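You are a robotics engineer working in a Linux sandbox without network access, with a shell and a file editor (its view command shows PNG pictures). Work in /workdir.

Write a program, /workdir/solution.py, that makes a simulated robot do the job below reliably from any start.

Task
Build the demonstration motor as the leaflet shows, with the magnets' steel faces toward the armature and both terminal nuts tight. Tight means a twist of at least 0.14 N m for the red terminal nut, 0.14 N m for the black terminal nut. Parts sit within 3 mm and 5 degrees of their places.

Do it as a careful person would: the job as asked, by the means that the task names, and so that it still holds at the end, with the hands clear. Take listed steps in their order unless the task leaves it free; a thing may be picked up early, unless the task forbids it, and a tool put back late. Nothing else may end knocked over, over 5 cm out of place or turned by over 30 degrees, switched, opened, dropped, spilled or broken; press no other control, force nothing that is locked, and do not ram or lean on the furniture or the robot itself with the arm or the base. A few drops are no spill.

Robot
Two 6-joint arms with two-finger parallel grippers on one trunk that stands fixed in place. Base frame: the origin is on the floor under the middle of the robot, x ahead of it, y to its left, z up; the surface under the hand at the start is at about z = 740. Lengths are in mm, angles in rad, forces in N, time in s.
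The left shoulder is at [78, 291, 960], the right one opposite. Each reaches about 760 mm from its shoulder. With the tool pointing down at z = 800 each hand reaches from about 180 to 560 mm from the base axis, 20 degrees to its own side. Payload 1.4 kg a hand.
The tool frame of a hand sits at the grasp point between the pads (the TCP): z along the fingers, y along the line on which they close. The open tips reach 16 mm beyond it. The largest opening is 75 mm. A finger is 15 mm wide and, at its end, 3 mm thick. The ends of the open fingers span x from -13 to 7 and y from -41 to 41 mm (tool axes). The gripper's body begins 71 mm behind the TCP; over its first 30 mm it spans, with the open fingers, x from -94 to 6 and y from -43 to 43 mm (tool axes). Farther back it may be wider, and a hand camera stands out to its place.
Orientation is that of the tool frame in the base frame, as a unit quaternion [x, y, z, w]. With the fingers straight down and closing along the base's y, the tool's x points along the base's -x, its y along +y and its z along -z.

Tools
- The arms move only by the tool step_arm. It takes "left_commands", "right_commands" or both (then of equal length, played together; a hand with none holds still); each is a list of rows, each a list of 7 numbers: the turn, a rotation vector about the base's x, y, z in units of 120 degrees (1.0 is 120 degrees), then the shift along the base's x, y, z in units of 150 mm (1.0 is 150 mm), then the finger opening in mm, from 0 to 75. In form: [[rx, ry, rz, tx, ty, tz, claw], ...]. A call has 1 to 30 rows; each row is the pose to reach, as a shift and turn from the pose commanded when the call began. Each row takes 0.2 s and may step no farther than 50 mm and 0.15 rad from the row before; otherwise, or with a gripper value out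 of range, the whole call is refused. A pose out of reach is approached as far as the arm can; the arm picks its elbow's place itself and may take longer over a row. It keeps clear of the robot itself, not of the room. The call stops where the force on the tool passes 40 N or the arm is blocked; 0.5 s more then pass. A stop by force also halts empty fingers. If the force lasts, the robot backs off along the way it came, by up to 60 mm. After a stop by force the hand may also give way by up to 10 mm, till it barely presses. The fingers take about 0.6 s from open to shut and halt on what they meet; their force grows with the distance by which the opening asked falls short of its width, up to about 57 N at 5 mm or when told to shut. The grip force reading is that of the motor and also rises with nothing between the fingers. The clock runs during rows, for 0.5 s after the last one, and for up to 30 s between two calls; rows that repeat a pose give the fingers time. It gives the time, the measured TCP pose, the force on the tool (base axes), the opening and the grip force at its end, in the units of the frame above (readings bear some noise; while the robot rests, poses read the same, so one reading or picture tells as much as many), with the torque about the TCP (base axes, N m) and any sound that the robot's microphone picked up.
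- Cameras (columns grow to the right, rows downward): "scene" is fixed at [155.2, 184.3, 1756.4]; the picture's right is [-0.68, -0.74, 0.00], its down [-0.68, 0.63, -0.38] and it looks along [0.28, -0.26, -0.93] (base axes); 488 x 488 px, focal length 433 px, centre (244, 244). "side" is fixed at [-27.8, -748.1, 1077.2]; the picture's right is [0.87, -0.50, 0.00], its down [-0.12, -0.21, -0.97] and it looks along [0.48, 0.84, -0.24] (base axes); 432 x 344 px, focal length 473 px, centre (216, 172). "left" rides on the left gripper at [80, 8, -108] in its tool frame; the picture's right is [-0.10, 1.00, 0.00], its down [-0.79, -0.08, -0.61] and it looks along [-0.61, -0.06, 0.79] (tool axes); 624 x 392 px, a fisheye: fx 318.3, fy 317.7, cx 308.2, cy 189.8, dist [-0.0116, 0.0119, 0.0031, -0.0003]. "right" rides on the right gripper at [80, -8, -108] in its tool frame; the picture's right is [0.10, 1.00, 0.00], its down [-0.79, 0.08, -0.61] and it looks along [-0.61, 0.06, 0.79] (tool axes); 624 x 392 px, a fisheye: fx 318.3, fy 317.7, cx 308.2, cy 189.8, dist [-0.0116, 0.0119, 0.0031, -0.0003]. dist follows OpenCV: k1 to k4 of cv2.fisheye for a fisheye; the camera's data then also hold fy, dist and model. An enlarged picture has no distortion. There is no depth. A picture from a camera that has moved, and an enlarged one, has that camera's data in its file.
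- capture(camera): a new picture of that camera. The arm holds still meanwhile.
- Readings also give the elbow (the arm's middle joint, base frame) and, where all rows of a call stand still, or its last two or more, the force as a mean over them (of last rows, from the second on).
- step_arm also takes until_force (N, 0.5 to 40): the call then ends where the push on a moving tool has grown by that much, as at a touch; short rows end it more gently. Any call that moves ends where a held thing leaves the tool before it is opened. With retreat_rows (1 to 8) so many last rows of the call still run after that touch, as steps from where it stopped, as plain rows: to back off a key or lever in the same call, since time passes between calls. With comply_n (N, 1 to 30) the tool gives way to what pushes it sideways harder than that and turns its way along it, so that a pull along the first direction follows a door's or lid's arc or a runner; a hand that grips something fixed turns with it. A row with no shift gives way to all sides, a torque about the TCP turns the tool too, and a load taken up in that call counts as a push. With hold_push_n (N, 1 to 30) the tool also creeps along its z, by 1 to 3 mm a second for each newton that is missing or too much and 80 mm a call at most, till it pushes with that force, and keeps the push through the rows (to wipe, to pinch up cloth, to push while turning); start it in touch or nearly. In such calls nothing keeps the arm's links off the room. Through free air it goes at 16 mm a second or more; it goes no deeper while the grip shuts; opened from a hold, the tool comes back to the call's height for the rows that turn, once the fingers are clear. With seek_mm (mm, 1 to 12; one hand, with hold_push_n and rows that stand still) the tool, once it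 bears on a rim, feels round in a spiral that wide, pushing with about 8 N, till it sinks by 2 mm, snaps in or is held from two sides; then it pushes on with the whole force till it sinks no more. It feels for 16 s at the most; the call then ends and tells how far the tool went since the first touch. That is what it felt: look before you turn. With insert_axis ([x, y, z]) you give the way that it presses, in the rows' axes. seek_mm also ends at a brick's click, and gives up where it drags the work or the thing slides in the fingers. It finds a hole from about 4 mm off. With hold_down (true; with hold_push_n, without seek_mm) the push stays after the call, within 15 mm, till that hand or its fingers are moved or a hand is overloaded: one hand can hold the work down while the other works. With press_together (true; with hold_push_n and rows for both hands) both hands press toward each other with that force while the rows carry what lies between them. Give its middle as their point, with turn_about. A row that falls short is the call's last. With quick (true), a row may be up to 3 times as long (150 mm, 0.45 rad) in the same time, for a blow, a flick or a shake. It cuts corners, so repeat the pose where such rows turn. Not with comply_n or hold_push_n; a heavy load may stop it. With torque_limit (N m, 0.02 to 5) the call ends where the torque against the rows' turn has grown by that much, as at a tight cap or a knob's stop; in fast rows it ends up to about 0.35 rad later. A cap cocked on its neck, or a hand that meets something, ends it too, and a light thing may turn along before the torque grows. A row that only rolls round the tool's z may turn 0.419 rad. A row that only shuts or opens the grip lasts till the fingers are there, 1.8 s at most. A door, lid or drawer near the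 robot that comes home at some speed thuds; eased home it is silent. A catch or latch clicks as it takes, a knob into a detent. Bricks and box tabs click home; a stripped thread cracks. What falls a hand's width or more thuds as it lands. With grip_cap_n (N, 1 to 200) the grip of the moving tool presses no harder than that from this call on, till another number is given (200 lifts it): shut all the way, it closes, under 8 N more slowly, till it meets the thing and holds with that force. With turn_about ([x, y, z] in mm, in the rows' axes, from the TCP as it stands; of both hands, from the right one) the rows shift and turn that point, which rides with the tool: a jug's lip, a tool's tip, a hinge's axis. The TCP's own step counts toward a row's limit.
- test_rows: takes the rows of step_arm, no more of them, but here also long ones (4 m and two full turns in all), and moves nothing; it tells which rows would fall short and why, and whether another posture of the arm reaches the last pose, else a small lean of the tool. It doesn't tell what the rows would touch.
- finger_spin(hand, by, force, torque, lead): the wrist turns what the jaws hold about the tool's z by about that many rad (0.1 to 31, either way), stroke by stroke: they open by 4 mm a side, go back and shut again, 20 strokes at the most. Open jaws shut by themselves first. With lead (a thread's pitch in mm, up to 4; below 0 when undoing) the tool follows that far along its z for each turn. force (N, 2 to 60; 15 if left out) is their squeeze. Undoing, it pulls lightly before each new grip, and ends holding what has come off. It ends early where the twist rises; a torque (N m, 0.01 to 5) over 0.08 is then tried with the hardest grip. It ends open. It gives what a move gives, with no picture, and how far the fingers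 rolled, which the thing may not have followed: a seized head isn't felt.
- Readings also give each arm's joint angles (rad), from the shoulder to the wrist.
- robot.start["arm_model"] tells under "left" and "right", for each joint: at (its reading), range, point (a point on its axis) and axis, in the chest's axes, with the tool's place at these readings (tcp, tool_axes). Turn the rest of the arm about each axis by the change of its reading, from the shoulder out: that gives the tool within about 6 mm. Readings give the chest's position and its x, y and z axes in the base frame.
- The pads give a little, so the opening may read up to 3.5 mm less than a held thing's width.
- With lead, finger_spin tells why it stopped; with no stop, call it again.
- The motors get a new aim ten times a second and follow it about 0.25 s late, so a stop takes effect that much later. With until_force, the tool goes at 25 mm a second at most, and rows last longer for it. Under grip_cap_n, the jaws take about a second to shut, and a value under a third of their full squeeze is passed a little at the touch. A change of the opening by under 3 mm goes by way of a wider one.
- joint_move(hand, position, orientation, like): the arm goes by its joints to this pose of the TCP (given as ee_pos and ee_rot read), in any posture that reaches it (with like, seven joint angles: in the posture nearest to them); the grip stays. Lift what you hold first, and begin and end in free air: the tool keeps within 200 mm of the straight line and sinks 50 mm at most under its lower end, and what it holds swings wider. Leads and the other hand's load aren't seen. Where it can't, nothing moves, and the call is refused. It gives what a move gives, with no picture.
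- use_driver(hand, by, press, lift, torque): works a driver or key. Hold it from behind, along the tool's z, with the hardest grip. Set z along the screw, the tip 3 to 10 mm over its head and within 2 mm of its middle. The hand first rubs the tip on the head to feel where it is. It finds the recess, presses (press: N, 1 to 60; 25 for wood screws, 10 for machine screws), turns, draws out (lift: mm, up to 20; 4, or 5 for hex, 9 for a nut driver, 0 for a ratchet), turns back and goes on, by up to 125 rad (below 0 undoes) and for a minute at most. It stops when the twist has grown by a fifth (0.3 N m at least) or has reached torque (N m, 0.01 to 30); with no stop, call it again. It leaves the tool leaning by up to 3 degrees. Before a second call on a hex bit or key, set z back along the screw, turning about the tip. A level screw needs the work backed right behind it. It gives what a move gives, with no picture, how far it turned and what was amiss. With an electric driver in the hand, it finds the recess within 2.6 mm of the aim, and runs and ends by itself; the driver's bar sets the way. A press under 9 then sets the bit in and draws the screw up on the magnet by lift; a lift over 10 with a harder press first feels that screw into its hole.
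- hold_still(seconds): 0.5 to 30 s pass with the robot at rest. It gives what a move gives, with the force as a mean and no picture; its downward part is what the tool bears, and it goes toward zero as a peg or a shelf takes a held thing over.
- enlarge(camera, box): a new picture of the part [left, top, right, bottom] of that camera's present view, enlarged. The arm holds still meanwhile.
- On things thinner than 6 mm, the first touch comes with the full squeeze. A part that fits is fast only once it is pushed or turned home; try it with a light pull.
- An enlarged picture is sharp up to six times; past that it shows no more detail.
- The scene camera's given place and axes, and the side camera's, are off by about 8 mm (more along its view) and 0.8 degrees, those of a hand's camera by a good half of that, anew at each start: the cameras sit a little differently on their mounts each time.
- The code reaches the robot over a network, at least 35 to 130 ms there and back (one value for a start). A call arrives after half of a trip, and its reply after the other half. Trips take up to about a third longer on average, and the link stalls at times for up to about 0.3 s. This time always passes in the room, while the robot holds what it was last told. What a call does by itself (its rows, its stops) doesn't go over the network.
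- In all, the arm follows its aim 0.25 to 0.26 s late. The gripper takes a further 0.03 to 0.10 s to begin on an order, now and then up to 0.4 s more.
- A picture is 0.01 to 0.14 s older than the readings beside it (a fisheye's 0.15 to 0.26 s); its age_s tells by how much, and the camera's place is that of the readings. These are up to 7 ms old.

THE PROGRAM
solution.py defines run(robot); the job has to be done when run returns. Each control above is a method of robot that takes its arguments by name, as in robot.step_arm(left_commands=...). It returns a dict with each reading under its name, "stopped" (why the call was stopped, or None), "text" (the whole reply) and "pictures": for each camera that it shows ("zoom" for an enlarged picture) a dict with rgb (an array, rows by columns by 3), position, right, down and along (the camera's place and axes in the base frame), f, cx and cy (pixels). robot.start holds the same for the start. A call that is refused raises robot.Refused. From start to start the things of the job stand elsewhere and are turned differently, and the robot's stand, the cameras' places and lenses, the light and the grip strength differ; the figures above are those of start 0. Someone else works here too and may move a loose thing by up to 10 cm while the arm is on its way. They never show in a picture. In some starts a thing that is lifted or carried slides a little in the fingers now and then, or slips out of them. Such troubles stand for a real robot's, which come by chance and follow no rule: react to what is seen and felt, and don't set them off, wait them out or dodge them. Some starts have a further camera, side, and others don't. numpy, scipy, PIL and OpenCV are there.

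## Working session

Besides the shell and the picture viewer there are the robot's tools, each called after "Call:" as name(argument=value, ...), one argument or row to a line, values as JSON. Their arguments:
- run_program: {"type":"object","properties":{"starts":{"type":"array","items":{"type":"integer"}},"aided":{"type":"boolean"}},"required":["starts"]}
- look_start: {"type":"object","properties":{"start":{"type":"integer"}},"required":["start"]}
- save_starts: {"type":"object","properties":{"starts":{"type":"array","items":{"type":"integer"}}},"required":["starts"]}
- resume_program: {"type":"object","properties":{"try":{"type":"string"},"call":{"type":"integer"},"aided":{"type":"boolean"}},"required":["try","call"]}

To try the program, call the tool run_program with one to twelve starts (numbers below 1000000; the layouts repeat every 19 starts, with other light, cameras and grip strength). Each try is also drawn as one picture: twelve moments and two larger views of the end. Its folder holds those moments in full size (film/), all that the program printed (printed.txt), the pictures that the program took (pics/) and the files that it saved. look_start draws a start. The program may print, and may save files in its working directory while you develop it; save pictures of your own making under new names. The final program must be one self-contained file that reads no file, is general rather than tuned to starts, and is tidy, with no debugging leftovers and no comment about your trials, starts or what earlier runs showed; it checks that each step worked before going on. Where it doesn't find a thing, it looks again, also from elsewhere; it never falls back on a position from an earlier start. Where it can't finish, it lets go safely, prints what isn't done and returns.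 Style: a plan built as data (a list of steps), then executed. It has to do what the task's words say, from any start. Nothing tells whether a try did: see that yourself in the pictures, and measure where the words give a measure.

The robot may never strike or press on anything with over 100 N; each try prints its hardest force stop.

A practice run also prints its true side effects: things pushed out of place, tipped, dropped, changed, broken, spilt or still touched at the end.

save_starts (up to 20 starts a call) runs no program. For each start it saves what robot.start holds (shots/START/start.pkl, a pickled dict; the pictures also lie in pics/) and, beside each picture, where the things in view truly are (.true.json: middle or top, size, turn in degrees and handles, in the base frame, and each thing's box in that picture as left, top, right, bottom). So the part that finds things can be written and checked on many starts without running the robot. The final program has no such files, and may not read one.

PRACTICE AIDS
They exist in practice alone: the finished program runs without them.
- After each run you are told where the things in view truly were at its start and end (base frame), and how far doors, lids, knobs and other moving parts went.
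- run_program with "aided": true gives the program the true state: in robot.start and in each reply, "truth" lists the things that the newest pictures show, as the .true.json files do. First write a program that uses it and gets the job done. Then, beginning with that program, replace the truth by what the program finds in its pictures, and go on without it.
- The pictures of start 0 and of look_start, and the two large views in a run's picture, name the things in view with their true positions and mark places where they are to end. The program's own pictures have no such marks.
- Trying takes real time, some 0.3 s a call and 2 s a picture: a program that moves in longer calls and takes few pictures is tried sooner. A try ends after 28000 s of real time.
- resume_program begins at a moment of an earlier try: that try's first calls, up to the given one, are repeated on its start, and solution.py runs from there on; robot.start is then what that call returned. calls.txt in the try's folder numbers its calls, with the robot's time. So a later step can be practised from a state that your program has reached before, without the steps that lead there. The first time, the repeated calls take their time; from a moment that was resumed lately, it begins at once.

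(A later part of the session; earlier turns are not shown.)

```bash
cd /workdir; cat src/e_hand.py
```

```text
# ----------------------------------------------------------------------------
# One arm with its gripper and camera
# ----------------------------------------------------------------------------

class Trouble(Exception):
    """Something did not go as planned, and the step has to look again."""


class Hand:
    def __init__(self, robot, name, estimate):
        self.robot, self.name = robot, name
        self.side = 1 if name == 'left' else -1
        self.chain = Chain(robot.start['arm_model'][name], np.array(robot.start['chest position']))
        self.read(robot.start)
        self.aim, self.claw, self.parked, self.failures = self.reading, 75.0, False, []
        mount = inv(self.reading) @ Picture(robot.start['pictures'][name]).told
        self.arm = TrueArm(estimate, self.chain, mount)

    def read(self, reply):
        def get(what):
            return np.array(reply[f'{self.name}_{what}'], float)
        self.reading = pose(get('ee_pos'), Rotation.from_quat(get('ee_rot')).as_matrix())
        self.q = self.chain.inverse(self.reading)[0]
        self.opening, self.moment = float(get('opening')), get('moment')
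        return reply

    @property
    def tool(self):
        """Where the tool truly is."""
        return self.arm.tool(self.q)

    @property
    def camera(self):
        return self.tool @ self.arm.est.value[self.arm.mount]

    def body(self):
        """The gripper's shapes where they hide things from a camera."""
        tool = self.tool
        return [(PALM, tool, 2.0)] + [(finger, tool @ pose((0, side * self.opening / 2, 0)), 1.3)
                                      for side, finger in FINGERS.items()]

    def outlines(self):
        """Sets of points whose hulls hold the gripper and the links."""
        chain, frames = self.chain, self.chain.frames(self.q)
        joints = [apply(frames[j], chain.points[j]) for j in range(1, 5)]
        ball = 60.0 * np.vstack([np.eye(3), -np.eye(3), unit(np.mgrid[-1:2:2, -1:2:2, -1:2:2].reshape(3, -1).T)])
        links = [np.vstack([a + ball, b + ball]) for a, b in zip(joints, joints[1:])]
        return links + [(apply(self.tool, gripper(0, 75))[:, None] + 0.3 * ball).reshape(-1, 3)]

    def rows(self, path, claws):
        rows = [[float(v) for v in (*turn_of(P[:3, :3] @ self.aim[:3, :3].T) / np.radians(120),
                                    *(P[:3, 3] - self.aim[:3, 3]) / 150, min(claw, 75))] for P, claw in zip(path, claws)]
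        return {f'{self.name}_commands': rows}

    def play(self, path, claws=None, **options):
        """Sends motor poses as rows, and tells whether they ran to their end without meeting a torque limit.

        self.aim follows the pose that the robot was last told."""
        steps, last = [], self.aim
        for P, claw in zip(path, [self.claw] * len(path) if claws is None else claws):
            step = gap(last, P)
            count = int(max(np.linalg.norm(step[:3]) / 48, np.linalg.norm(step[3:]) / 0.147)) + 1
            steps += [(last @ nudge(step * (k + 1) / count), claw) for k in range(count)]
            last = P
        self.parked = False
        for first in range(0, len(steps), 30):
            reply = self.read(self.robot.step_arm(**self.rows(*zip(*steps[first:first + 30])), **options))
            self.aim, self.claw = steps[first:first + 30][-1]
            if reply['stopped']:
                self.aim = self.reading
                if 'torque grew' in reply['stopped']:
                    return False
                raise Trouble(reply['stopped'])
        return True

    def motor(self, T):
        return self.chain.forward(self.arm.angles(T))

    def follow(self, path, **options):
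        """Goes through these true poses, one to a row."""
        return self.play([self.motor(T) for T in path], **options)

    def paced(self, path, step=38.0):
        """Rows from the present aim along a dense path of motor poses, with gentle ends."""
        path = [self.aim] + list(path)
        steps = np.array([gap(A, B) for A, B in zip(path, path[1:])])
        cost = np.maximum(np.linalg.norm(steps[:, :3], axis=1) / step, np.linalg.norm(steps[:, 3:], axis=1) / 0.125)
        along = np.r_[0, np.cumsum(cost + 1e-9)]
        count = int(np.ceil(along[-1])) + 1
        pace = np.minimum(1.0, 0.5 * np.minimum(np.arange(1, count + 1), np.arange(count, 0, -1)))
        rows = []
        for s in np.cumsum(pace) / pace.sum() * along[-1]:
            k = min(np.searchsorted(along, s) - 1, len(steps) - 1)
            rows.append(path[k] @ nudge(steps[k] * (s - along[k]) / (along[k + 1] - along[k])))
        return rows

    def slide(self, *path, step=25.0):
        """Goes straight from one true pose to the next."""
        rows = self.paced([self.motor(T) for T in path], step)
        self.play(rows + rows[-1:])

    def descend(self, T, heights, step=4.0):
        """Comes down to T by way of these heights above it, making up at each for how the arm trails."""
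        trim = np.zeros(3)
        for height in heights:
            self.slide(pose(trim) @ lifted(T, height), step=step)
            trim += np.clip(lifted(T, height)[:3, 3] - self.tool[:3, 3], -8, 8)
        return trim

    def lead(self, T, aside):
        """Motor angles per mm of height above T for a last approach in which no joint rests or turns back.

        The joints' friction then makes each trail by a steady amount, which can be made up for."""
        q = self.arm.angles(T)
        natural = (self.arm.angles(lifted(T, 8)) - q) / 8
        least = np.radians(0.05) * np.where((aside + 0.2 * UP + 1e-3) @ self.chain.jacobian(q)[:3] < 0, -1, 1)
        return np.where(np.abs(natural) > np.abs(least), natural, least)

    def bend(self, angles, **options):
        """Goes through these motor angles, one set to a row."""
        return self.play([self.chain.forward(q) for q in angles], **options)

    def lag(self):
        return self.chain.inverse(self.aim)[0] - self.q

    def raised(self, q, height):
        """Motor angles with the tool higher: straight up as far as the arm reaches, then from the shoulder."""
        if height <= 0:
            return q
        steps = np.linspace(0, height, 12)
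        poses = np.repeat(self.chain.forward(q)[None], len(steps), 0)
        poses[:, 2, 3] += steps
        angles, room = self.chain.inverse(poses)
        k = int(np.cumprod(room[1:] > min(0.06, room[0]) - 1e-3).sum())
        q = angles[k] if k else q.copy()
        q[1] -= (height - steps[k]) / abs(self.chain.jacobian(q)[2, 1])
        return q

    def rise(self, height, step=12.0):
        q = self.chain.inverse(self.aim)[0]
        self.play(self.paced([self.chain.forward(self.raised(q, h)) for h in np.linspace(0, height, 6)[1:]], step))

    def route(self, q0, q1, points, relief, margin=14, headroom=12):
        """Motor angles from q0 to q1 that lift these points of the tool over what stands on the table."""
        line = [q0 + s * (q1 - q0) for s in np.linspace(0, 1, 31)]
        lift, path = np.zeros(len(line)), line
        for _ in range(3):
            tools = np.array([self.arm.tool(q) for q in path])
            need = ndimage.maximum_filter1d(lift + headroom - relief.clearance(apply(tools, points), margin), 3)
            need = np.minimum(np.maximum.accumulate(need), np.maximum.accumulate(need[::-1])[::-1])
            if (need < lift + 2).all():
                break
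            lift = np.clip(np.maximum(lift, need), 0, 160)
            path = [self.raised(q, h) for q, h in zip(line, lift)]
        up = [self.raised(q0, h) for h in np.linspace(0, lift[0], 6)[1:-1]]
        down = [self.raised(q1, h) for h in np.linspace(lift[-1], 0, 6)[1:]]
        return up + path + down

    def reaches(self, path):
        some = [path[int(k)] for k in np.linspace(0, len(path) - 1, min(len(path), 30))]
        return 'every row is in reach' in self.robot.test_rows(**self.rows(some, [self.claw] * len(some)))['text']

    def travel(self, T, relief, claw=None, load=np.zeros((0, 3)), then=()):
        """Goes by the joints to the true pose T, over whatever is in the way, if it can go on to the poses then."""
        claw = self.claw if claw is None else claw
        points = np.vstack([gripper(0, min(75, max(claw, self.opening))), load])
        path = self.route(self.chain.inverse(self.aim)[0], self.arm.angles(T), points, relief)
        rows = self.paced([self.chain.forward(q) for q in path])
        if not self.reaches(rows + [self.motor(P) for P in then]):
            self.failures.append(T)
            raise Trouble(f'the {self.name} arm does not reach there')
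        rows += rows[-1:] * 2
        self.play(rows, [self.claw if k < 3 < len(rows) - 4 else claw for k in range(len(rows))])
        if np.linalg.norm(gap(self.aim, self.reading)[:3]) > 14:
            self.aim = self.reading
            self.failures.append(T)
            raise Trouble(f'the {self.name} arm fell short')

    def park(self, relief, **options):
        """Tucks the hand in beside its shoulder, out of the way of the other arm and of the scene camera."""
        if not self.parked:
            self.travel(pose(self.chain.foot + [126, self.side * 32, -25], tool_rot(self.side * 1.55)), relief, **options)
            self.parked = True

    def shut(self, force=200):
        self.play([self.aim] * 4, [0.0] * 4, grip_cap_n=force)

    def release(self, play):
        """Takes the strain off the arm, and opens the fingers by so much."""
        claw = min(75.0, self.opening + play)
        self.play([self.reading] * 6, [self.claw] * 3 + [claw] * 3)

    def vantage(self, point, distance, relief, yaw=0.0, lean=0.25, roll=0.0):
        """A pose within reach and clear of things, from which the hand's camera faces a point."""
        ahead = unit((point - self.chain.foot) * [1, 1, 0])
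        rot = tool_rot(np.arctan2(ahead[1], ahead[0]) + yaw, lean, roll)
        place = point - rot @ (distance * unit([-0.45, 0, 1]) + self.arm.est.value[self.arm.mount][:3, 3])
        shifts = [(back, up) for back in range(-60, 260, 10) for up in range(-40, 100, 10)]
        poses = np.array([pose(place - back * ahead + up * UP, rot) for back, up in shifts])
        good = (self.arm.room(poses)[1] > 0.08) & (relief.clearance(apply(poses, gripper(0, 75)), 30) > 15)
        return poses[np.where(good, np.linalg.norm(shifts, axis=1), np.inf).argmin()] if good.any() else None

    def look(self, points, border=12):
        """An enlarged picture of these points from the hand's camera."""
        rays = apply(inv(self.camera), points)
        angle = np.arctan2(np.linalg.norm(rays[:, :2], axis=1), rays[:, 2])
        data = self.robot.start['pictures'][self.name]
        uv = unit(rays[:, :2]) * angle[:, None] * data['f'] + [data['cx'], data['cy']]
        picture = enlarged(self.robot, self.name, uv, border, 330)
        picture.T = self.camera
        return picture


def enlarged(robot, camera, uv, border, widest):
    """An enlarged picture of a square around these pixels of the camera."""
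    size = np.array(np.shape(robot.start['pictures'][camera]['rgb'])[1::-1])
    low, high = np.clip(uv.min(0), 0, size), np.clip(uv.max(0), 0, size)
    width = int(np.clip((high - low).max() + 2 * border, size[0] / 6, widest))
    corner = np.clip((low + high - width) / 2, 0, size - width).astype(int)
    box = [int(v) for v in (*corner, *corner + width)]
    return Picture(robot.enlarge(camera=camera, box=box)['pictures']['zoom'])


def mosaic(robot, count=3):
    """The scene camera's whole view, put together from enlarged pieces of equal exposure."""
    rows, columns = np.shape(robot.start['pictures']['scene']['rgb'])[:2]
    du, dv = (columns - 2) // count, (rows - 2) // count
    boxes = [[i * du, j * dv, (i + 1) * du + 2, (j + 1) * dv + 2] for j in range(count) for i in range(count)]
    pieces = [robot.enlarge(camera='scene', box=box)['pictures']['zoom'] for box in boxes]
    corners = np.rint([(pieces[0]['cy'] - p['cy'], pieces[0]['cx'] - p['cx']) for p in pieces]).astype(int)
    whole = np.zeros((*(corners[-1] + np.shape(pieces[-1]['rgb'])[:2]), 3), np.float32)
    for piece, (j, i) in zip(pieces, corners):
        rgb = np.asarray(piece['rgb'], np.float32) + 0.01
        patch = whole[j:j + rgb.shape[0], i:i + rgb.shape[1]]
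        shared = patch > 0
        patch[:] = rgb * (patch[shared].sum() / rgb[shared].sum() if shared.any() else 1.0)
    return Picture(dict(pieces[0], rgb=whole))


class Load:
    """A part in a hand; grip is the tool's pose in the part's frame."""

    def __init__(self, hand, kind, grip):
        self.hand, self.kind, self.grip, self.width = hand, kind, grip, hand.opening

    @property
    def T(self):
        return self.hand.tool @ inv(self.grip)

    def points(self):
        return apply(inv(self.grip), self.kind.shape.p[::5])

    def is_held(self):
        return self.hand.claw == 0 and self.hand.opening > max(3.0, 0.4 * self.width)

    def refit(self, picture, others):
        """Measures how the part sits between the fingers, where it may have slid."""
        if not self.is_held():
            raise Trouble(f'the {self.kind.name} has left the fingers')
        shape, others = self.kind.shape, self.hand.body() + others
        at_pads = pose((0, 0, -10)) @ inv(self.grip)
        firm, slid = (judged(picture, shape, fit_edges(picture, shape, self.T, carried(cov, at_pads), others), others)
                      for cov in (spread((1.2, 0.7, 0.8), 0.5), spread((3.0, 0.7, 3.0), (0.5, 6.0, 0.5))))
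        if slid.worth > firm.worth + 0.04:
            cov = carried(spread((1.2, 0.7, 1.2), (0.5, 3.0, 0.5)), at_pads)
            firm = judged(picture, shape, fit_edges(picture, shape, slid.T, cov, others), others)
        if firm.worth < 0.25:
            raise Trouble(f'the {self.kind.name} is not seen between the fingers')
        self.grip = inv(firm.T) @ self.hand.tool
```

```bash
cd /workdir; cat src/h_work.py src/i_run.py
```

```text
# ----------------------------------------------------------------------------
# The work
# ----------------------------------------------------------------------------

CALIBRATION_VIEWS = ((0.0, 0.25, 0.0), (-1.3, 0.1, 0.3), (1.3, 0.1, -0.3), (0.3, -0.15, 0.0))
SWEEP_POINTS = [np.array([x, y, TABLE]) for x in (340, 580) for y in (-420, -150, 150, 420)]
SEARCH_OFFSETS = [(0, 0), (0, 0), *ring(0.6, 4), (0, 0), *ring(1.1, 7)]
THREAD = 5.0
TIGHT = 0.24


class Seat:
    """A part's place in the base's frame: it goes in by depth, and is brought down from the side called aside."""

    def __init__(self, kind, place, depth, aside=(0, 0)):
        self.kind, self.place, self.depth, self.aside = kind, place, depth, np.array([*aside, 0.0])

    def holds(self, T):
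        """Whether a part with pose T in the base's frame is home; a nut may be anywhere on its thread."""
        for twin in self.kind.twins:
            D = inv(self.place) @ T @ twin
            shift = apply(D, self.kind.shape.middle) - self.kind.shape.middle
            if self.kind in NUTS:
                shift[2] -= np.clip(shift[2], -THREAD, 0)
            tipped_by = np.arccos(np.clip(D[0, 0] if self.kind is ARMATURE else D[2, 2], -1, 1))
            turned_by = 0.0 if self.kind in NUTS else abs(yaw_of(D))
            if np.linalg.norm(shift) < 2.3 and max(tipped_by, turned_by) < np.radians(4.5):
                return True
        return False


class Job:
    def __init__(self, robot):
        self.bench = Bench(robot)
        self.hands, self.load = self.bench.hands, None
        self.calibrated, self.tight = [], []

    def employ(self, hand=None):
        """Parks the hands, all but this one."""
        for other in self.hands:
            if other is not hand:
                other.park(self.bench.relief())
        return hand

    # Looking

    def look_round(self, seat=None):
        """Finds the base and all parts with the scene camera, and with the hands' cameras what that misses."""
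        bench = self.bench
        self.employ()
        picture, allowed = bench.survey(seat)

        def seen(point):
            uv = picture.pixel(point + np.c_[np.vstack([ring(60, 12), ring(120, 24)]), np.zeros(36)])
            return (picture.at(allowed, uv) & picture.shows(uv)).mean() + 0.3 * (point[1] > 300)

        for point in sorted(SWEEP_POINTS, key=seen):
            if bench.base is not None and not (bench.wanted() and self.calibrated):
                break
            hand = self.employ(self.hands[int(point[1] < 0)])
            if self.face(hand, point, 380):
                view = hand.look(point + np.c_[ring(220, 8), np.zeros(8)])
                open_table = bench.open_table(view, hand)
                if bench.base is None:
                    bench.find_base(view, open_table)
                bench.find_parts(view, open_table, bench.wanted(), hand.body())
        if bench.base is None:
            raise Trouble('the base is not to be seen')
        return picture

    def face(self, hand, point, distance, *attitude):
        """Brings a hand's camera before a point, high above all parts, if the arm can."""
        relief = Relief([], np.maximum(self.bench.ground, 75))
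        T = hand.vantage(point, distance, relief, *attitude)
        if T is not None:
            hand.travel(T, relief, 75)
        return T is not None

    def calibrate(self):
        """Learns from views of the base how the arms and the cameras truly stand."""
        bench, estimate = self.bench, self.bench.estimate
        picture = self.look_round()
        base = estimate.standing(bench.base, spread((15, 15, 0.05), (0.02, 0.02, 3)))
        fit = judged(picture, BASE.shape, fit_edges(picture, BASE.shape, bench.base, spread((3, 3, 10), 1.0)), [])
        if fit.worth > SURE:
            estimate.learn(bench.scene, base, inv(picture.T) @ fit.T, fit.info)
        for hand in self.hands:
            for attitude in CALIBRATION_VIEWS * (hand not in self.calibrated):
                if self.face(self.employ(hand), bench.base[:3, 3], 265, *attitude):
                    base = self.learn_from_base(hand, base)
            self.calibrated.append(hand)
        self.look_round()

    def learn_from_base(self, hand, base):
        """Adds one view to the estimate, and gives the unknown that stands for the base's pose."""
        estimate, shape, rng = self.bench.estimate, BASE.shape, np.random.default_rng(0)
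        eye, others, best = hand.arm.eye(hand.q), hand.body(), None
        picture = hand.look(apply(base(estimate)[0], shape.corners), 20)
        Z, cov = estimate.expect(eye, base)
        expected, wide = picture.T @ Z, 2 * cov + spread((2, 2, 0.3), (0.1, 0.1, 1))
        for k in range(16):
            start = expected @ nudge(np.linalg.cholesky(wide) @ rng.normal(size=6) * (k > 0))
            start = fit_edges(picture, shape, start, wide, others, expected).T
            fit = judged(picture, shape, fit_edges(picture, shape, start, spread(3, 1.5), others), others)
            best = fit if best is None or fit.worth > best.worth else best
            if best.worth > 0.6:
                break
        if best.worth < SURE:
            raise Trouble('the base is not where it was')
        miss = gap(expected, best.T)
        if miss @ np.linalg.solve(cov + best.cov, miss) > 30:
            base = estimate.standing(base(estimate)[0], spread((15, 15, 0.05), (0.02, 0.02, 8)))
        estimate.learn(eye, base, inv(picture.T) @ best.T, best.info)
        self.bench.base = levelled(base(estimate)[0])
        return base

    def see_base(self, hand, place=np.eye(4), doubt=1.0):
        """The base's pose as this hand sees it round a place; what the hand holds is measured as well."""
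        bench, load = self.bench, self.load
        points, hiding = bench.deck_near(place), []
        if load:
            points = np.vstack([points, apply(load.T, load.kind.shape.corners)])
        picture = hand.look(points, 5 * doubt ** 2)
        if load:
            load.refit(picture, bench.around(load.T))
            hiding = [(load.kind.shape, load.T, 1.5)]
        base = bench.sight_base(hand, picture, hiding, doubt)
        if base is None:
            raise Trouble('the base is not where it was')
        return base

    # Picking up and putting down

    def take(self, thing, choose):
        """Picks a thing up with the move that choose gives for where it lies, and returns that move."""
        bench, kind = self.bench, thing.kind
        for _ in range(3):
            move, expected = choose(), thing.T
            if move is None:
                raise Trouble(f'no grip reaches the {kind.name}')
            hand, tool = self.employ(move.hand), thing.T @ move.grip
            hand.travel(lifted(tool, HOVER), bench.relief(), move.width + PLAY_TO_TAKE, then=[tool])
            thing.T = bench.sight_part(hand, thing)
            if thing.T is None:
                bench.loose.remove(thing)
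                bench.phantoms.append(Thing(kind, expected))
                raise Trouble(f'the {kind.name} is not where it was')
            change = gap(expected, thing.T)
            if np.linalg.norm(change[:3]) < 9 and np.linalg.norm(change[3:]) < 0.15:
                break
        hand.descend(thing.T @ move.grip, (22, 9, 0))
        hand.shut()
        if not move.width - 4 < hand.opening < move.width + 2.5:
            hand.failures.append(tool)
            raise Trouble(f'the fingers did not close on the {kind.name} as they should')
        slack = gap(thing.T @ move.grip, hand.tool) * (1, 0, 1, 0, 1, 0)
        self.load = Load(hand, kind, move.grip @ nudge(slack))
        bench.loose.remove(thing)
        hand.slide(lifted(hand.tool, 20), lifted(hand.tool, 35), step=10)
        return move

    def let_go(self, play):
        hand, self.load = self.load.hand, None
        hand.release(play)
        hand.slide(lifted(hand.tool, HOVER), step=12)

    def put_down(self, target=None, keep_free=()):
        """Stands the held part on the table: at the target, or else at the easiest open place."""
        bench, load = self.bench, self.load
        hand, kind, relief = load.hand, load.kind, Relief(self.bench.items() + list(keep_free), self.bench.ground)
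        if target is None:
            load.refit(hand.look(apply(load.T, kind.shape.corners), 25), [])
            places = resting_places(kind, relief, kind.rests, np.radians(np.arange(0, 360, 20)))
            tools, widths = places @ load.grip, np.full(len(places), load.width)
            cost = reach_cost(hand, tools) + crowding_cost(relief, tools, widths, PLAY_TO_LEAVE)
            target = places[(cost + 3 * (places[:, 2, 2] < 0.9)).argmin()]
        hand.travel(lifted(target @ load.grip, 22), bench.relief(), load=load.points(), then=[target @ load.grip])
        load.refit(hand.look(apply(load.T, kind.shape.corners), 25), [])
        hand.descend(target @ load.grip, (14, 6, -1.5))
        self.let_go(PLAY_TO_TAKE)
        bench.loose.append(Thing(kind, target))

    def place_base(self, seats):
        """Slides the base to where the arms reach all its seats, after clearing the way."""
        bench = self.bench
        for _ in range(6):
            drag = best_drag(bench, seats)
            if drag is None:
                return
            move, blocking = drag
            if blocking:
                thing = blocking[0]
                self.take(thing, lambda: easiest_move(self.hands, thing.kind, thing.T, bench.relief(thing)))
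                self.put_down(keep_free=[(BASE.shape, T) for T in drag_path(bench.base, move.target, 8)])
            else:
                self.slide_base(move)

    def slide_base(self, move):
        bench, hand = self.bench, self.employ(move.hand)
        tool = bench.base @ move.grip
        hand.travel(lifted(tool, HOVER), bench.relief(), move.width + PLAY_TO_PINCH, then=[tool, move.target @ move.grip])
        base = self.see_base(hand, move.grip, 1.5)
        hand.descend(base @ move.grip, (22, 10, 0))
        hand.shut()
        if abs(hand.opening - move.width) > 3.5:
            hand.failures.append(tool)
            raise Trouble('the fingers did not close on the base as they should')
        grip = inv(levelled(base)) @ hand.tool
        hand.slide(*(lifted(drag_path(base, move.target)[1:], 1.0) @ grip), step=9)
        bench.base = levelled(hand.tool @ inv(grip))
        hand.release(PLAY_TO_PINCH)
        hand.slide(lifted(hand.tool, HOVER), step=12)
        self.see_base(hand, move.grip, 1.5)

    # Seating a part

    def fit(self, seat):
        """Brings a part of the right kind to its seat, by way of the table if it has to be gripped anew."""
        bench, kind = self.bench, seat.kind
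        for _ in range(7):
            if seat in bench.seated:
                return
            things = [thing for thing in bench.loose if thing.kind is kind]
            if not things:
                raise Trouble(f'no {kind.name} is to be seen')
            goal = bench.base @ seat.place
            for thing in things:
                if np.linalg.norm((thing.T - goal)[:2, 3]) < 8:
                    bench.loose.remove(thing)
                    self.confirm(seat, self.stand_over(seat), inv(bench.base) @ thing.T)
            if seat not in bench.seated:
                self.bring(seat)
        if seat not in bench.seated:
            raise Trouble(f'the {kind.name} does not stay in its seat')

    def bring(self, seat):
        bench = self.bench

        def way(thing):
            return next_move(self.hands, thing.kind, thing.T, bench.base @ seat.place, bench.relief(thing))

        things = [thing for thing in bench.loose if thing.kind is seat.kind]
        thing = min(things, key=lambda thing: getattr(way(thing), 'cost', NEVER)) if things[1:] else things[0]
        place = inv(bench.base)
        move = self.take(thing, lambda: way(thing))
        if move.final:
            place = place @ move.target
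            self.insert(seat, place)
            self.let_go(PLAY_TO_LEAVE)
            self.confirm(seat, move.hand, place)
        else:
            self.put_down(move.target)

    def stand_over(self, seat):
        point = (self.bench.base @ seat.place)[:3, 3]
        hand = self.employ(min(self.hands, key=lambda hand: np.linalg.norm(hand.chain.foot - point)))
        self.face(hand, point, 230)
        return hand

    def confirm(self, seat, hand, place):
        """Looks whether the part is home; if it is not, it counts as loose."""
        bench = self.bench
        T = bench.sight_seat(hand, seat, place)
        if T is None:
            raise Trouble(f'the {seat.kind.name} is not in its seat')
        if seat.holds(T):
            bench.seated[seat] = seat.place
        else:
            bench.loose.append(Thing(seat.kind, bench.base @ T))

    def insert(self, seat, place):
        """Lowers the held part into its seat, which it fits with less than a millimetre to spare."""
        bench, load, hand = self.bench, self.load, self.load.hand
        relief, rim, corners = bench.relief(), lifted(place, seat.depth), seat.kind.shape.corners
        aside = bench.base[:3, :3] @ seat.aside

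        def tool(offset=(0, 0), height=0.0):
            return base @ pose((*offset, height)) @ rim @ load.grip

        def above_rim():
            return (apply(inv(base) @ load.T, corners) - apply(rim, corners))[:, 2].max()

        base = bench.base
        points = np.vstack([gripper(0, load.width), load.points()])
        clear = max(25.0, 12 - relief.clearance(apply(tool(), points), 9))
        hand.travel(tool(height=clear), relief, load=load.points(), then=[tool(height=-seat.depth)])
        base = self.see_base(hand, place)
        if crowding_cost(relief, tool(height=1.5 - seat.depth)[None], np.array([load.width]), PLAY_TO_LEAVE) >= NEVER:
            raise Trouble(f'the {seat.kind.name} has slid too far in the fingers')
        hand.slide(tool(3 * seat.aside[:2], clear), tool(3 * seat.aside[:2], 20), step=10)
        lag = hand.lag()
        for offset in SEARCH_OFFSETS:
            lead, goal = hand.lead(tool(), aside), hand.arm.angles(tool(offset, 1.0))
            if above_rim() < 8:
                hand.slide(tool(height=10), step=6)
            hand.bend([goal + lag + h * lead for h in (14, 18, 18, *np.arange(16.5, 3, -1.5))])
            base, lag = self.see_base(hand, place), hand.lag()
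            start, goal = hand.q, hand.arm.angles(tool(offset, 1.0))
            overshoot = np.where((start - goal) * lead < 0, start - goal, 0)
            if np.linalg.norm(hand.chain.jacobian(goal)[:3] @ overshoot) > 0.5:
                continue
            rows = [start + s * (goal - start) for s in (0.2, 0.4, 0.6, 0.8, 0.9, 1, 1, 1)]
            hand.bend([q + lag for q in rows + [hand.arm.angles(tool(offset, h)) for h in np.arange(0.4, -5, -0.6)]])
            if above_rim() > -2.2:
                hand.bend([hand.arm.angles(tool(offset + 3.5 * s * np.array([np.cos(17 * s), np.sin(17 * s)]), -2 - 4 * s))
                           + lag * (1 - s) for s in np.arange(1, 25) / 24])
            if above_rim() < -2.2:
                down = np.linspace(above_rim() - 2, -seat.depth - 9, 14)
                hand.follow([tool(height=h) for h in down])
                if above_rim() > 1.2 - seat.depth:
                    hand.follow([tool(xy, -seat.depth - 14) for xy in (*ring(3.0, 8), *ring(3.0, 8), (0, 0), (0, 0))])
                if above_rim() < 2.2 - seat.depth:
                    return
        hand.failures.append(tool())
        raise Trouble(f'the {seat.kind.name} does not go into its seat')

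    # Tightening a nut

    def tighten(self, seat):
        """Runs a nut down its stud stroke by stroke, then twists it tight with the hardest grip."""
        bench = self.bench
        self.fit(seat)
        costs = arc_costs(self.hands, bench.base[None], seat, bench.relief(), bench.base)[:, 0]
        if costs.min() >= NEVER:
            raise Trouble(f'there is no room to turn the {seat.kind.name}')
        h, n, k = np.unravel_index(costs.argmin(), costs.shape)
        hand, arc = self.employ(self.hands[h]), ARC_STEP * ARC_LENGTHS[n]
        first = flat(0, 0, arc, 0) @ pose(rot=(bench.base @ spin_poses(seat)[k])[:3, :3])
        centre, trim = (bench.base @ spin_poses(seat)[k])[:3, 3], np.zeros(3)
        wide = seat.kind.widths[0] + PLAY_TO_SPIN

        def tool(angle, height=0.0):
            return pose(centre + trim + height * UP) @ flat(0, 0, -angle, 0) @ first

        def regrip(angle, force, look):
            nonlocal centre, trim
            back = np.linspace(angle, 0, int(angle / 0.14) + 2)
            hand.play([hand.aim] * 2 + [hand.motor(tool(a)) for a in (*back, 0)], [wide] * (len(back) + 3))
            if look:
                centre = self.see_nut(hand, seat)
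            trim += np.clip(0.7 * (centre - hand.tool[:3, 3]), -4, 4)
            hand.play([hand.motor(tool(0))] * 7, [wide] * 2 + [0.0] * 5, grip_cap_n=force)
            if abs(hand.opening - seat.kind.widths[0]) > 3:
                raise Trouble(f'the fingers did not close on the {seat.kind.name} as they should')

        hand.travel(tool(0, HOVER), bench.relief(), wide, then=[tool(a) for a in (0, arc / 2, arc)])
        self.see_base(hand, seat.place)
        centre = self.see_nut(hand, seat)
        trim = hand.descend(tool(0), (22, 9, 0))
        angle, turned = 0.0, 0.0
        for stroke in range(int(75 / arc)):
            regrip(angle, 20, stroke % 3 == 0)
            free = hand.follow([tool(a) for a in np.linspace(0, arc, int(arc / 0.14) + 2)[1:]], torque_limit=0.1)
            angle = float(np.clip(-yaw_of(hand.tool @ inv(first)), 0, arc))
            turned += angle
            if not free or turned > 55:
                regrip(angle, 200, True)
                angle, twist = self.twist(hand, tool, arc)
                if twist >= TIGHT:
                    break
        else:
            raise Trouble(f'the {seat.kind.name} does not get tight')
        hand.release(PLAY_TO_SPIN)
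        hand.slide(lifted(hand.tool, HOVER), step=12)
        self.see_base(hand, seat.place, 2.0)
        self.see_nut(hand, seat)
        if bench.seated[seat][2, 3] > seat.place[2, 3] - THREAD + 2.2:
            raise Trouble(f'the {seat.kind.name} is not down on its brush holder')
        self.tight.append(seat)

    def twist(self, hand, tool, arc):
        """Turns on in small steps, pressing the base down, till the twist is enough; gives the angle and the twist."""
        twists = [0.0, 0.0]
        for angle in np.arange(0.06, arc, 0.06):
            hand.follow([tool(angle - 0.03, -10), tool(angle, -10), tool(angle, -10)])
            twists.append(hand.moment[2])
            if np.mean(twists[-3:]) >= TIGHT:
                break
        return angle, np.mean(twists[-3:])

    def see_nut(self, hand, seat):
        """Follows a nut on its stud, and gives the point where the fingers are to turn it."""
        bench, shape = self.bench, seat.kind.shape
        place = bench.seated[seat]
        T = bench.base @ place
        picture = hand.look(np.vstack([apply(T, shape.corners), bench.deck_near(place)]), 0)
        base = bench.sight_base(hand, picture)
        T = T if base is None else base @ place
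        others = hand.body() + [item for item in bench.around(T) if item[0] is not shape]
        fit = fit_edges(picture, shape, T, level_spread(T, 2.5, 1.8, 0.3, 0.1), others)
        if judged(picture, shape, fit, others).worth < 0.3:
            del bench.seated[seat]
            raise Trouble(f'the {seat.kind.name} is not on its stud')
        sunk = np.clip((fit.T - T)[2, 3] + (place - seat.place)[2, 3], -THREAD, 0)
        bench.seated[seat] = lifted(seat.place, sunk)
        return np.r_[fit.T[:2, 3], T[2, 3] + (spin_poses(seat)[0] - place)[2, 3]]

    # Getting out of trouble

    def clear_hands(self):
        """Puts down what is held, and takes both hands out of the way."""
        for hand in self.hands:
            if self.load and self.load.hand is hand and self.load.is_held():
                hand.rise(35)
                self.put_down()
            elif not hand.parked:
                self.load = None if self.load and self.load.hand is hand else self.load
                hand.release(10)
                hand.rise(max(0.0, TABLE + 120 - hand.tool[2, 3]) + 5)
        self.employ()


# ----------------------------------------------------------------------------
# The plan, as the leaflet has it
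# ----------------------------------------------------------------------------

STUD_POST = Seat(POST, flat(64, 0, 0, DECK - 12), 12)
FAR_POST = Seat(POST, flat(-64, 0, 0, DECK - 12), 12)
BEARINGS = Seat(ARMATURE, flat(0, 0, 0, DECK + 33.8), 10.5)
SOUTH = Seat(BLUE_MAGNET, flat(-22, 32, np.pi, DECK - 8), 8, (0, 1))
NORTH = Seat(RED_MAGNET, flat(-22, -32, 0, DECK - 8), 8, (0, -1))
MINUS_BRUSH = Seat(HOLDER, flat(34, 31.85, np.pi, DECK - 3), 22.5, (0, 1))
PLUS_BRUSH = Seat(HOLDER, flat(34, -31.85, 0, DECK - 3), 22.5, (0, -1))
MINUS = Seat(BLACK_NUT, flat(34, 46, 0, DECK + 15), 4.5)
PLUS = Seat(RED_NUT, flat(34, -46, 0, DECK + 15), 4.5)
SEATS = [STUD_POST, FAR_POST, BEARINGS, SOUTH, NORTH, MINUS_BRUSH, PLUS_BRUSH, MINUS, PLUS]

PLAN = [
    ('find the kit and calibrate the arms', Job.calibrate, ()),
    ('set the base within reach', Job.place_base, (SEATS,)),
    ('stand a post in the slot by the studs', Job.fit, (STUD_POST,)),
    ('stand a post in the other slot', Job.fit, (FAR_POST,)),
    ('lay the armature in the posts', Job.fit, (BEARINGS,)),
    ('stand the blue magnet at S', Job.fit, (SOUTH,)),
    ('stand the red magnet at N', Job.fit, (NORTH,)),
    ('put a brush holder on the minus stud', Job.fit, (MINUS_BRUSH,)),
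    ('put a brush holder on the plus stud', Job.fit, (PLUS_BRUSH,)),
    ('screw the black nut tight on the minus stud', Job.tighten, (MINUS,)),
    ('screw the red nut tight on the plus stud', Job.tighten, (PLUS,)),
    ('take the hands clear', Job.employ, ()),
]
ATTEMPTS = 6


def perform(job, name, action, arguments, refusal):
    """Does one step; after any trouble it clears the hands, looks round and tries again."""
    seat = next((argument for argument in arguments if isinstance(argument, Seat)), None)
    for attempt in range(ATTEMPTS):
        try:
            if attempt:
                job.clear_hands()
                job.look_round(seat)
            action(job, *arguments)
            return True
        except (Trouble, refusal) as trouble:
            print(f'{name}: {trouble}')
    return False


def run(robot):
    job = Job(robot)
    for number, (name, action, arguments) in enumerate(PLAN):
        if not perform(job, name, action, arguments, robot.Refused):
            perform(job, 'let go', Job.clear_hands, (), robot.Refused)
            print('Not done:', '; '.join(step[0] for step in PLAN[number:]))
            return
    print('The motor is built and both nuts are tight.')
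```

```bash
cd /workdir; cat src/f_plan.py src/g_bench.py
```

```text
# ----------------------------------------------------------------------------
# Choosing grips, and where the base should stand
# ----------------------------------------------------------------------------

HOVER = 45.0
PLAY_TO_TAKE, PLAY_TO_LEAVE, PLAY_TO_SPIN, PLAY_TO_PINCH = 16.0, 9.0, 11.0, 12.0
NEVER = 1e3
RELAY = 2.5
UNSTEADY = {POST: 3.0, ARMATURE: 6.0}


def reach_cost(hand, tools):
    """What it costs an arm to work at these true poses, and just above them; more where it has failed."""
    room = np.minimum(hand.arm.room(tools)[1], hand.arm.room(lifted(tools, HOVER))[1])
    lean = np.arccos(np.clip(-tools[..., 2, 2], -1, 1))
    cost = np.where(room < 0.05, NEVER, np.maximum(0, (0.25 - room) / 0.13) ** 2 + 1.5 * lean ** 2)
    for T in hand.failures:
        cost = cost + 3 * np.exp(-(((tools - T)[..., :3, :] / (0.7, 0.7, 0.7, 80)) ** 2).sum((-2, -1)))
    return cost


def crowding_cost(relief, tools, widths, play):
    """What it costs to have the gripper, that much wider open than the widths, at these poses."""
    cost = np.full(tools.shape[:-2], NEVER)
    steep = tools[..., 2, 2] < -0.45
    for width in np.unique(widths):
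        chosen = steep & (widths == width)
        points = apply(tools[chosen], gripper(width, min(width + play, 75)))
        tight, snug, roomy = (relief.clearance(points, margin) for margin in (1, 4, 8))
        cost[chosen] = np.where(tight < 1, NEVER, 1.0 * (snug < 1) + 0.4 * (roomy < 1) + 0.3 * (tight < 2))
    return cost


def grip_costs(hands, kind, T, relief, play):
    """The cost of each hand, grip and twin for a part at T."""
    tools = T @ kind.tools
    reach = np.array([reach_cost(hand, tools) for hand in hands])
    useful = (reach < NEVER).any(0)
    crowding = np.full(useful.shape, NEVER)
    widths = np.broadcast_to(kind.widths[:, None], useful.shape)
    crowding[useful] = crowding_cost(relief, tools[useful], widths[useful], play)
    return reach + crowding + kind.costs[:, None] / 2


def free_spots(relief, count=7):
    """Open places on the table, well apart, beginning with those that both arms reach best."""
    grid = np.array([(x, y, TABLE) for x in range(280, 520, 15) for y in range(-450, 451, 15)], float)
    near = np.hypot(grid[:, 0] - 340, 0.6 * grid[:, 1])
    near += 120 * (relief.under(grid, 70) > TABLE) + 1e4 * (relief.under(grid, 45) > TABLE)
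    spots = []
    for _ in range(count):
        if near.min() < 1e4:
            spots.append(grid[near.argmin(), :2])
            near += 1e4 * (np.linalg.norm(grid[:, :2] - spots[-1], axis=1) < 110)
    return spots


def resting_places(kind, relief, rests, yaws):
    """Poses on open places of the table in which a part touches nothing else."""
    places = np.array([flat(x, y, yaw) @ rest for x, y in free_spots(relief) for rest in rests for yaw in yaws])
    return places[(relief.under(apply(places, kind.shape.p[::7]), 10) <= TABLE).all(1)]


class Move:
    """One pick and place: the hand, its pose on the part, the grip's width and where the part goes."""

    def __init__(self, hand, grip, width, target=None, final=False, cost=0.0):
        self.hand, self.grip, self.width, self.target, self.final, self.cost = hand, grip, width, target, final, cost


def easiest_move(hands, kind, T, relief):
    """The easiest way to pick a part up; None if there is none."""
    take = grip_costs(hands, kind, T, relief, PLAY_TO_TAKE)
    h, g, i = np.unravel_index(take.argmin(), take.shape)
    return Move(hands[h], kind.tools[g, i], kind.widths[g]) if take.min() < NEVER else None


def next_move(hands, kind, T, goal, relief):
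    """The first move of the cheapest way to the goal, if need be by way of the table; None if there is none."""
    take = grip_costs(hands, kind, T, relief, PLAY_TO_TAKE)
    targets, leave, onward = [goal], grip_costs(hands, kind, goal, relief, PLAY_TO_LEAVE)[None], np.zeros(1)
    fee = RELAY + UNSTEADY.get(kind, 0.0)
    if (take.min(2) + leave[0].min(2)).min() > fee + take.min() + leave.min():
        yaws = np.radians(np.arange(0, 360, 30))
        relays = list(resting_places(kind, relief, kind.rests[:1], yaws[:1] if kind in NUTS else yaws))
        if T[2, 2] < 0.9 and len(kind.rests) > 1:
            relays += list(resting_places(kind, relief, kind.rests[1:], yaws[::2]))
        targets += relays
        leave = np.array([leave[0]] + [grip_costs(hands, kind, R, relief, PLAY_TO_TAKE) for R in relays])
        fees = fee + np.array([2.0 * (R[2, 2] < 0.9) for R in relays])
        onward = np.r_[0, np.full(len(relays), NEVER)]
        for _ in range(3):
            best = (leave.min(3) + onward[:, None, None]).min(0)
            onward[1:] = fees + (leave[1:].min(3) + best).min((1, 2))
    total = take.min(2) + leave.min(3) + onward[:, None, None]
    if total.min() >= NEVER:
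        return None
    n, h, g = np.unravel_index(total.argmin(), total.shape)
    i, j = take[h, g].argmin(), leave[n, h, g].argmin()
    target = targets[n] @ kind.twins[j] @ inv(kind.twins[i])
    return Move(hands[h], kind.tools[g, i], kind.widths[g], target, n == 0, total.min())


ARC_STEP = 2 * np.pi / len(RED_NUT.twins)
ARC_LENGTHS = (6, 5, 4, 3)


def spin_poses(seat):
    """Upright tool poses all round a nut, in the base's frame, with the fingertips just above the brush holder."""
    return lifted(seat.place, -5.5) @ seat.kind.tools[0]


def arc_costs(hands, stands, seat, relief, base):
    """For each hand, stand of the base, length and first pose: the cost of turning the nut through that arc."""
    tools = spin_poses(seat)
    widths = np.full(len(tools), seat.kind.widths[0])
    crowding = crowding_cost(relief, lifted(base @ tools, 2), widths, PLAY_TO_SPIN)
    each = np.array([reach_cost(hand, stands[:, None] @ tools) for hand in hands]) + crowding
    return np.stack([np.max([np.roll(each, -k, 2) for k in range(n + 1)], 0) + 0.2 * (6 - n) ** 2
                     for n in ARC_LENGTHS], 2)


def building_costs(bench, seats, stands):
    """What the whole job would cost with the base at each of these stands."""
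    here, total = flat(450, 0, 0), np.zeros(len(stands))
    built, left = [(BASE.shape, here)], list(bench.loose)
    for seat in seats:
        kind, relief = seat.kind, Relief(built)
        widths = np.broadcast_to(kind.widths[:, None], kind.tools.shape[:2])
        crowding = crowding_cost(relief, here @ seat.place @ kind.tools, widths, PLAY_TO_LEAVE)
        ways, twins = np.nonzero(crowding < NEVER)
        tools = stands[:, None] @ (seat.place @ kind.tools[ways, twins])
        leave = np.array([reach_cost(hand, tools) for hand in bench.hands]) + crowding[ways, twins] + kind.costs[ways] / 2
        cost = leave.min((0, 2)) + RELAY + UNSTEADY.get(kind, 0.0)
        for thing in [thing for thing in left if thing.kind is kind][:1]:
            left.remove(thing)
            take = grip_costs(bench.hands, kind, thing.T, bench.relief(thing), PLAY_TO_TAKE).min(2)
            cost = np.minimum(cost, (leave + (take - take.min())[:, None, ways]).min((0, 2)))
        total += cost
        if kind in NUTS:
            total += 2 * arc_costs(bench.hands, stands, seat, relief, here).min((0, 2, 3))
        built.append((kind.shape, here @ seat.place))
    return total


def drag_path(start, end, count=25):
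    shift, twist = (end - start)[:2, 3], wrap(yaw_of(end) - yaw_of(start))
    return np.array([flat(*(start[:2, 3] + s * shift), yaw_of(start) + s * twist) for s in np.linspace(0, 1, count)])


def in_the_way(path, shape, T):
    """Whether a shape is too near to the base as that slides along a path."""
    points = apply(inv(path), apply(T, shape.p[::3]))[..., :2]
    distance = np.linalg.norm(np.maximum(np.abs(points) - BASE_HALF, 0), axis=-1).min(1)
    return distance.min() < min(14, distance[0] - 1.5) or distance[-1] < min(26, distance[0])


def best_drag(bench, seats):
    """A worthwhile slide of the base: the move, and the loose parts in its way. None if it stands well."""
    base = bench.base
    stands = np.array([base] + [flat(x, y, yaw_of(base) + twist) for x in range(340, 500, 30)
                                for y in range(-180, 181, 30) for twist in np.radians(range(-100, 101, 20))])
    building = building_costs(bench, seats, stands)
    costs = building + 2.0 + np.linalg.norm((stands - base)[:, :2, 3], axis=1) / 150
    costs += np.abs(wrap(np.array([yaw_of(T) for T in stands]) - yaw_of(base))) / 1.5
    bounds, relief, best, least = Relief([], bench.ground), bench.relief(BASE), None, building[0]
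    for k in np.argsort(costs):
        if costs[k] >= min(least, NEVER):
            break
        path = drag_path(base, stands[k])
        if (bounds.under(apply(path, BASE.shape.corners), 6) > TABLE).any() or any(
                in_the_way(path, shape, T) for shape, T in bench.fixtures):
            continue
        blocking = [thing for thing in bench.loose if in_the_way(path, thing.kind.shape, thing.T)]
        tools = path[::3, None] @ BASE.tools[:, 0]
        crowding = crowding_cost(relief, tools, np.broadcast_to(BASE.widths, tools.shape[:2]), PLAY_TO_PINCH)
        reach = np.array([(reach_cost(hand, tools) + crowding).max(0) + BASE.costs for hand in bench.hands])
        cost = costs[k] + reach.min() + RELAY * len(blocking)
        if cost < min(least, NEVER):
            h, g = np.unravel_index(reach.argmin(), reach.shape)
            least, best = cost, (Move(bench.hands[h], BASE.tools[g, 0], BASE.widths[g], stands[k]), blocking)
    return best


# ----------------------------------------------------------------------------
# What is where on the table
# ----------------------------------------------------------------------------

SURE = 0.42
KIT = {ARMATURE: 1, POST: 2, RED_MAGNET: 1, BLUE_MAGNET: 1, HOLDER: 2, RED_NUT: 1, BLACK_NUT: 1}


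class Thing:
    def __init__(self, kind, T):
        self.kind, self.T = kind, T


class Bench:
    """The base's pose, the loose parts, the seated parts (in the base's frame) and the fixtures."""

    def __init__(self, robot):
        self.robot, self.estimate = robot, Estimate()
        self.hands = [Hand(robot, name, self.estimate) for name in HANDS]
        self.scene = self.estimate.fixed_camera(Picture(robot.start['pictures']['scene']).told)
        self.ground = np.full(MAP_SIZE, 80, np.uint8)
        self.base, self.loose, self.seated, self.fixtures, self.phantoms = None, [], {}, [], []

    def mounted(self, base):
        return [(BASE.shape, base)] + [(seat.kind.shape, base @ T) for seat, T in self.seated.items()]

    def items(self, but=None):
        loose = [(thing.kind.shape, thing.T) for thing in self.loose if thing is not but]
        return self.fixtures + loose + ([] if self.base is None or but is BASE else self.mounted(self.base))

    def relief(self, but=None):
        return Relief(self.items(but), self.ground)

    def around(self, T, but=None):
        """The shapes near a pose, which may hide it from a camera."""
        return [(shape, P, 0.0 if shape is BASE.shape else 0.8) for shape, P in self.items(but)
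                if np.linalg.norm((P - T)[:2, 3]) < shape.radius + 130]

    def floor(self, point):
        if self.base is not None and (np.abs(apply(inv(self.base), point)[:2]) < BASE_HALF).all():
            return TABLE + DECK
        return TABLE

    # The whole table, from the scene camera or from a raised hand

    def overview(self, picture):
        """Maps the table's bounds from a scene picture, and gives the pixels where parts may be."""
        picture.T = self.scene(self.estimate)[0]
        arms = filled(picture, [points for hand in self.hands for points in hand.outlines()])
        allowed, self.ground = table_map(picture, arms)
        return allowed

    def open_table(self, picture, hand):
        """The pixels of a hand's picture where parts may be."""
        uv = np.moveaxis(np.mgrid[:picture.size[0], :picture.size[1]], 0, -1).reshape(-1, 2)
        free = Relief([], self.ground).under(picture.on_level(uv, TABLE + 10), 1) < TABLE + 85
        fingers = filled(picture, [apply(T, solid[2]) for shape, T, _ in hand.body() for solid in shape.solids], 5)
        return free.reshape(picture.size).T & ~fingers

    def find_base(self, picture, allowed):
        """Looks for the base where it was and all over the picture."""
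        starts = [fit.T for fit in search(picture, allowed, BASE, [], lambda point: TABLE, 2)[:3]]
        fits = []
        for T in starts + ([] if self.base is None else [self.base]):
            parts = [(shape, P, 1.0) for shape, P in self.mounted(T)[1:]]
            fit = fit_edges(picture, BASE.shape, T, level_spread(T, 2.5, 0.4, 0.3, 2.0), parts)
            fits.append(judged(picture, BASE.shape, fit, parts))
        best = max(fits, key=lambda fit: fit.worth, default=None)
        self.base = levelled(best.T) if best and best.worth > SURE else None

    def find_parts(self, picture, allowed, kinds, hiding=()):
        """Adds the parts that the picture shows and that are not yet accounted for."""
        for shape, T in self.items():
            allowed = allowed & ~explained(picture, shape, T)
        for kind in kinds:
            others = list(hiding) + [(shape, T, 0.0) for shape, T in self.items()]
            fits = search(picture, allowed, kind, others, self.floor, 3 + KIT.get(kind, 0))
            for fit in fits:
                fit.worth -= 0.2 * sum(thing.kind is kind and np.linalg.norm((thing.T - fit.T)[:2, 3]) < 15
                                       for thing in self.phantoms)
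            for fit in sorted(fits, key=lambda fit: -fit.worth):
                if fit.worth < SURE or not self.missing(kind):
                    break
                if any(overlap(kind.shape, fit.T, shape, T) > 0.3 for shape, T in self.items()
                       if shape is not kind.fixture):
                    continue
                found = [(kind.shape, fit.T)]
                if kind is PLATE:
                    self.fixtures += found
                else:
                    self.loose.append(Thing(kind, fit.T))
                if is_perched(kind, fit.T):
                    found.append(fixture_under(kind, fit.T))
                    self.fixtures = [(shape, T) for shape, T in self.fixtures
                                     if np.linalg.norm((T - fit.T)[:2, 3]) > 20] + found[1:]
                for shape, T in found:
                    allowed = allowed & ~explained(picture, shape, T)

    def missing(self, kind):
        known = [shape for shape, _ in self.items()].count(kind.shape)
        return max(0, KIT.get(kind, 1) - known)

    def wanted(self):
        return [kind for kind in KIT if self.missing(kind)]

    def find_astray(self, picture, seat):
        """Adds a part that stands in or on its seat without having been found to be home."""
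        shape, T = seat.kind.shape, lifted(self.base @ seat.place, seat.depth / 2)
        others = self.around(T)
        fit = fit_edges(picture, shape, T, level_spread(T, 2.0, seat.depth / 2, 3.0, 3.0), others)
        if seat not in self.seated and judged(picture, shape, fit, others).worth > SURE:
            self.loose.append(Thing(seat.kind, fit.T))

    def survey(self, seat=None):
        """Finds everything anew with the scene camera; gives its picture, and the pixels of the open table."""
        picture = mosaic(self.robot)
        allowed = self.overview(picture)
        self.loose, self.fixtures = [], [item for item in self.fixtures if item[0] is not PLATE.shape]
        self.find_base(picture, allowed)
        if seat and self.base is not None:
            self.find_astray(picture, seat)
        self.find_parts(picture, allowed, [PLATE] + self.wanted())
        return picture, allowed

    # Single things, close up

    def sight_base(self, hand, picture, hiding=(), doubt=1.0):
        """The base's pose as this hand sees it, or None; the bench's own idea of it follows."""
        rng, best = np.random.default_rng(0), None
        cov = level_spread(self.base, 2.5 * doubt, 1.5, 0.5, 1.2 * doubt)
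        start, others = self.base, hand.body() + list(hiding) + self.around(self.base, BASE)
        for _ in range(8):
            for width in (cov, 0.3 * cov):
                parts = others + [(shape, T, 1.2) for shape, T in self.mounted(start)[1:]]
                fit = fit_edges(picture, BASE.shape, start, width, parts)
                start = fit.T
            if best is None or judged(picture, BASE.shape, fit, parts).worth > best.worth:
                best = judged(picture, BASE.shape, fit, parts)
            if best.worth > 0.55:
                break
            start = self.base @ nudge(np.linalg.cholesky(cov) @ rng.normal(size=6) * [2.5, 2.5, 1, 1, 1, 2.5])
        if best.worth < 0.36:
            return None
        self.base = levelled(best.T)
        return best.T

    def sight_part(self, hand, thing):
        """A loose part's pose as this hand sees it from close by, or None."""
        kind, shape = thing.kind, thing.kind.shape
        picture = hand.look(apply(thing.T, shape.corners), 34)
        others = hand.body() + self.around(thing.T, thing)
        middle = apply(thing.T, shape.middle)
        starts = [thing.T] + ([thing.T @ flat(0, 0, np.pi, 0)] if kind in MAGNETS else [])
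        height, tip = (1.6, 0.6) if self.floor(middle) == TABLE else (3.0, 2.5)
        fits = [fit_edges(picture, shape, T, level_spread(T, 3.5, height, tip, 3.0), others) for T in starts]
        best = max((judged(picture, shape, fit, others) for fit in fits), key=lambda fit: fit.worth)
        if best.worth < 0.6:
            near = filled(picture, [middle + np.c_[ring(shape.radius + 25, 12), np.zeros(12)],
                                    apply(thing.T, shape.corners)], 20) & self.open_table(picture, hand)
            for other, T, _ in self.around(thing.T, thing):
                near &= ~explained(picture, other, T)
            for fit in search(picture, near, kind, others, self.floor, 2)[:2]:
                fit = fit_edges(picture, shape, fit.T, level_spread(fit.T, 2.0, 1.6, 0.6, 2.0), others)
                if judged(picture, shape, fit, others).worth > best.worth + 0.08:
                    best = fit
        return best.T if best.worth > 0.36 else None

    def sight_seat(self, hand, seat, place):
        """How a part that should be at this place of the base stands in the base's frame, or None."""
        shape = seat.kind.shape
        picture = hand.look(np.vstack([apply(self.base @ place, shape.corners), self.deck_near(place)]), 5)
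        base = self.sight_base(hand, picture, [(shape, self.base @ place, 1.5)])
        if base is None:
            raise Trouble('the base is not where it was')
        T, others = base @ place, hand.body() + self.around(base @ place)
        fits = [fit_edges(picture, shape, lifted(T, up), level_spread(T, width, width, width, 2.0), others)
                for up, width in ((0.0, 1.0), (seat.depth / 2, 3.0))]
        home, astray = (judged(picture, shape, fit, others) for fit in fits)
        best = astray if astray.worth > home.worth + 0.04 else home
        return inv(base) @ best.T if best.worth > 0.3 else None

    def deck_near(self, place):
        return apply(self.base, np.c_[np.clip(place[:2, 3] + ring(65, 8), (-95, -70), BASE_HALF), np.full(8, DECK)])


def levelled(T):
    return flat(T[0, 3], T[1, 3], yaw_of(T))
```

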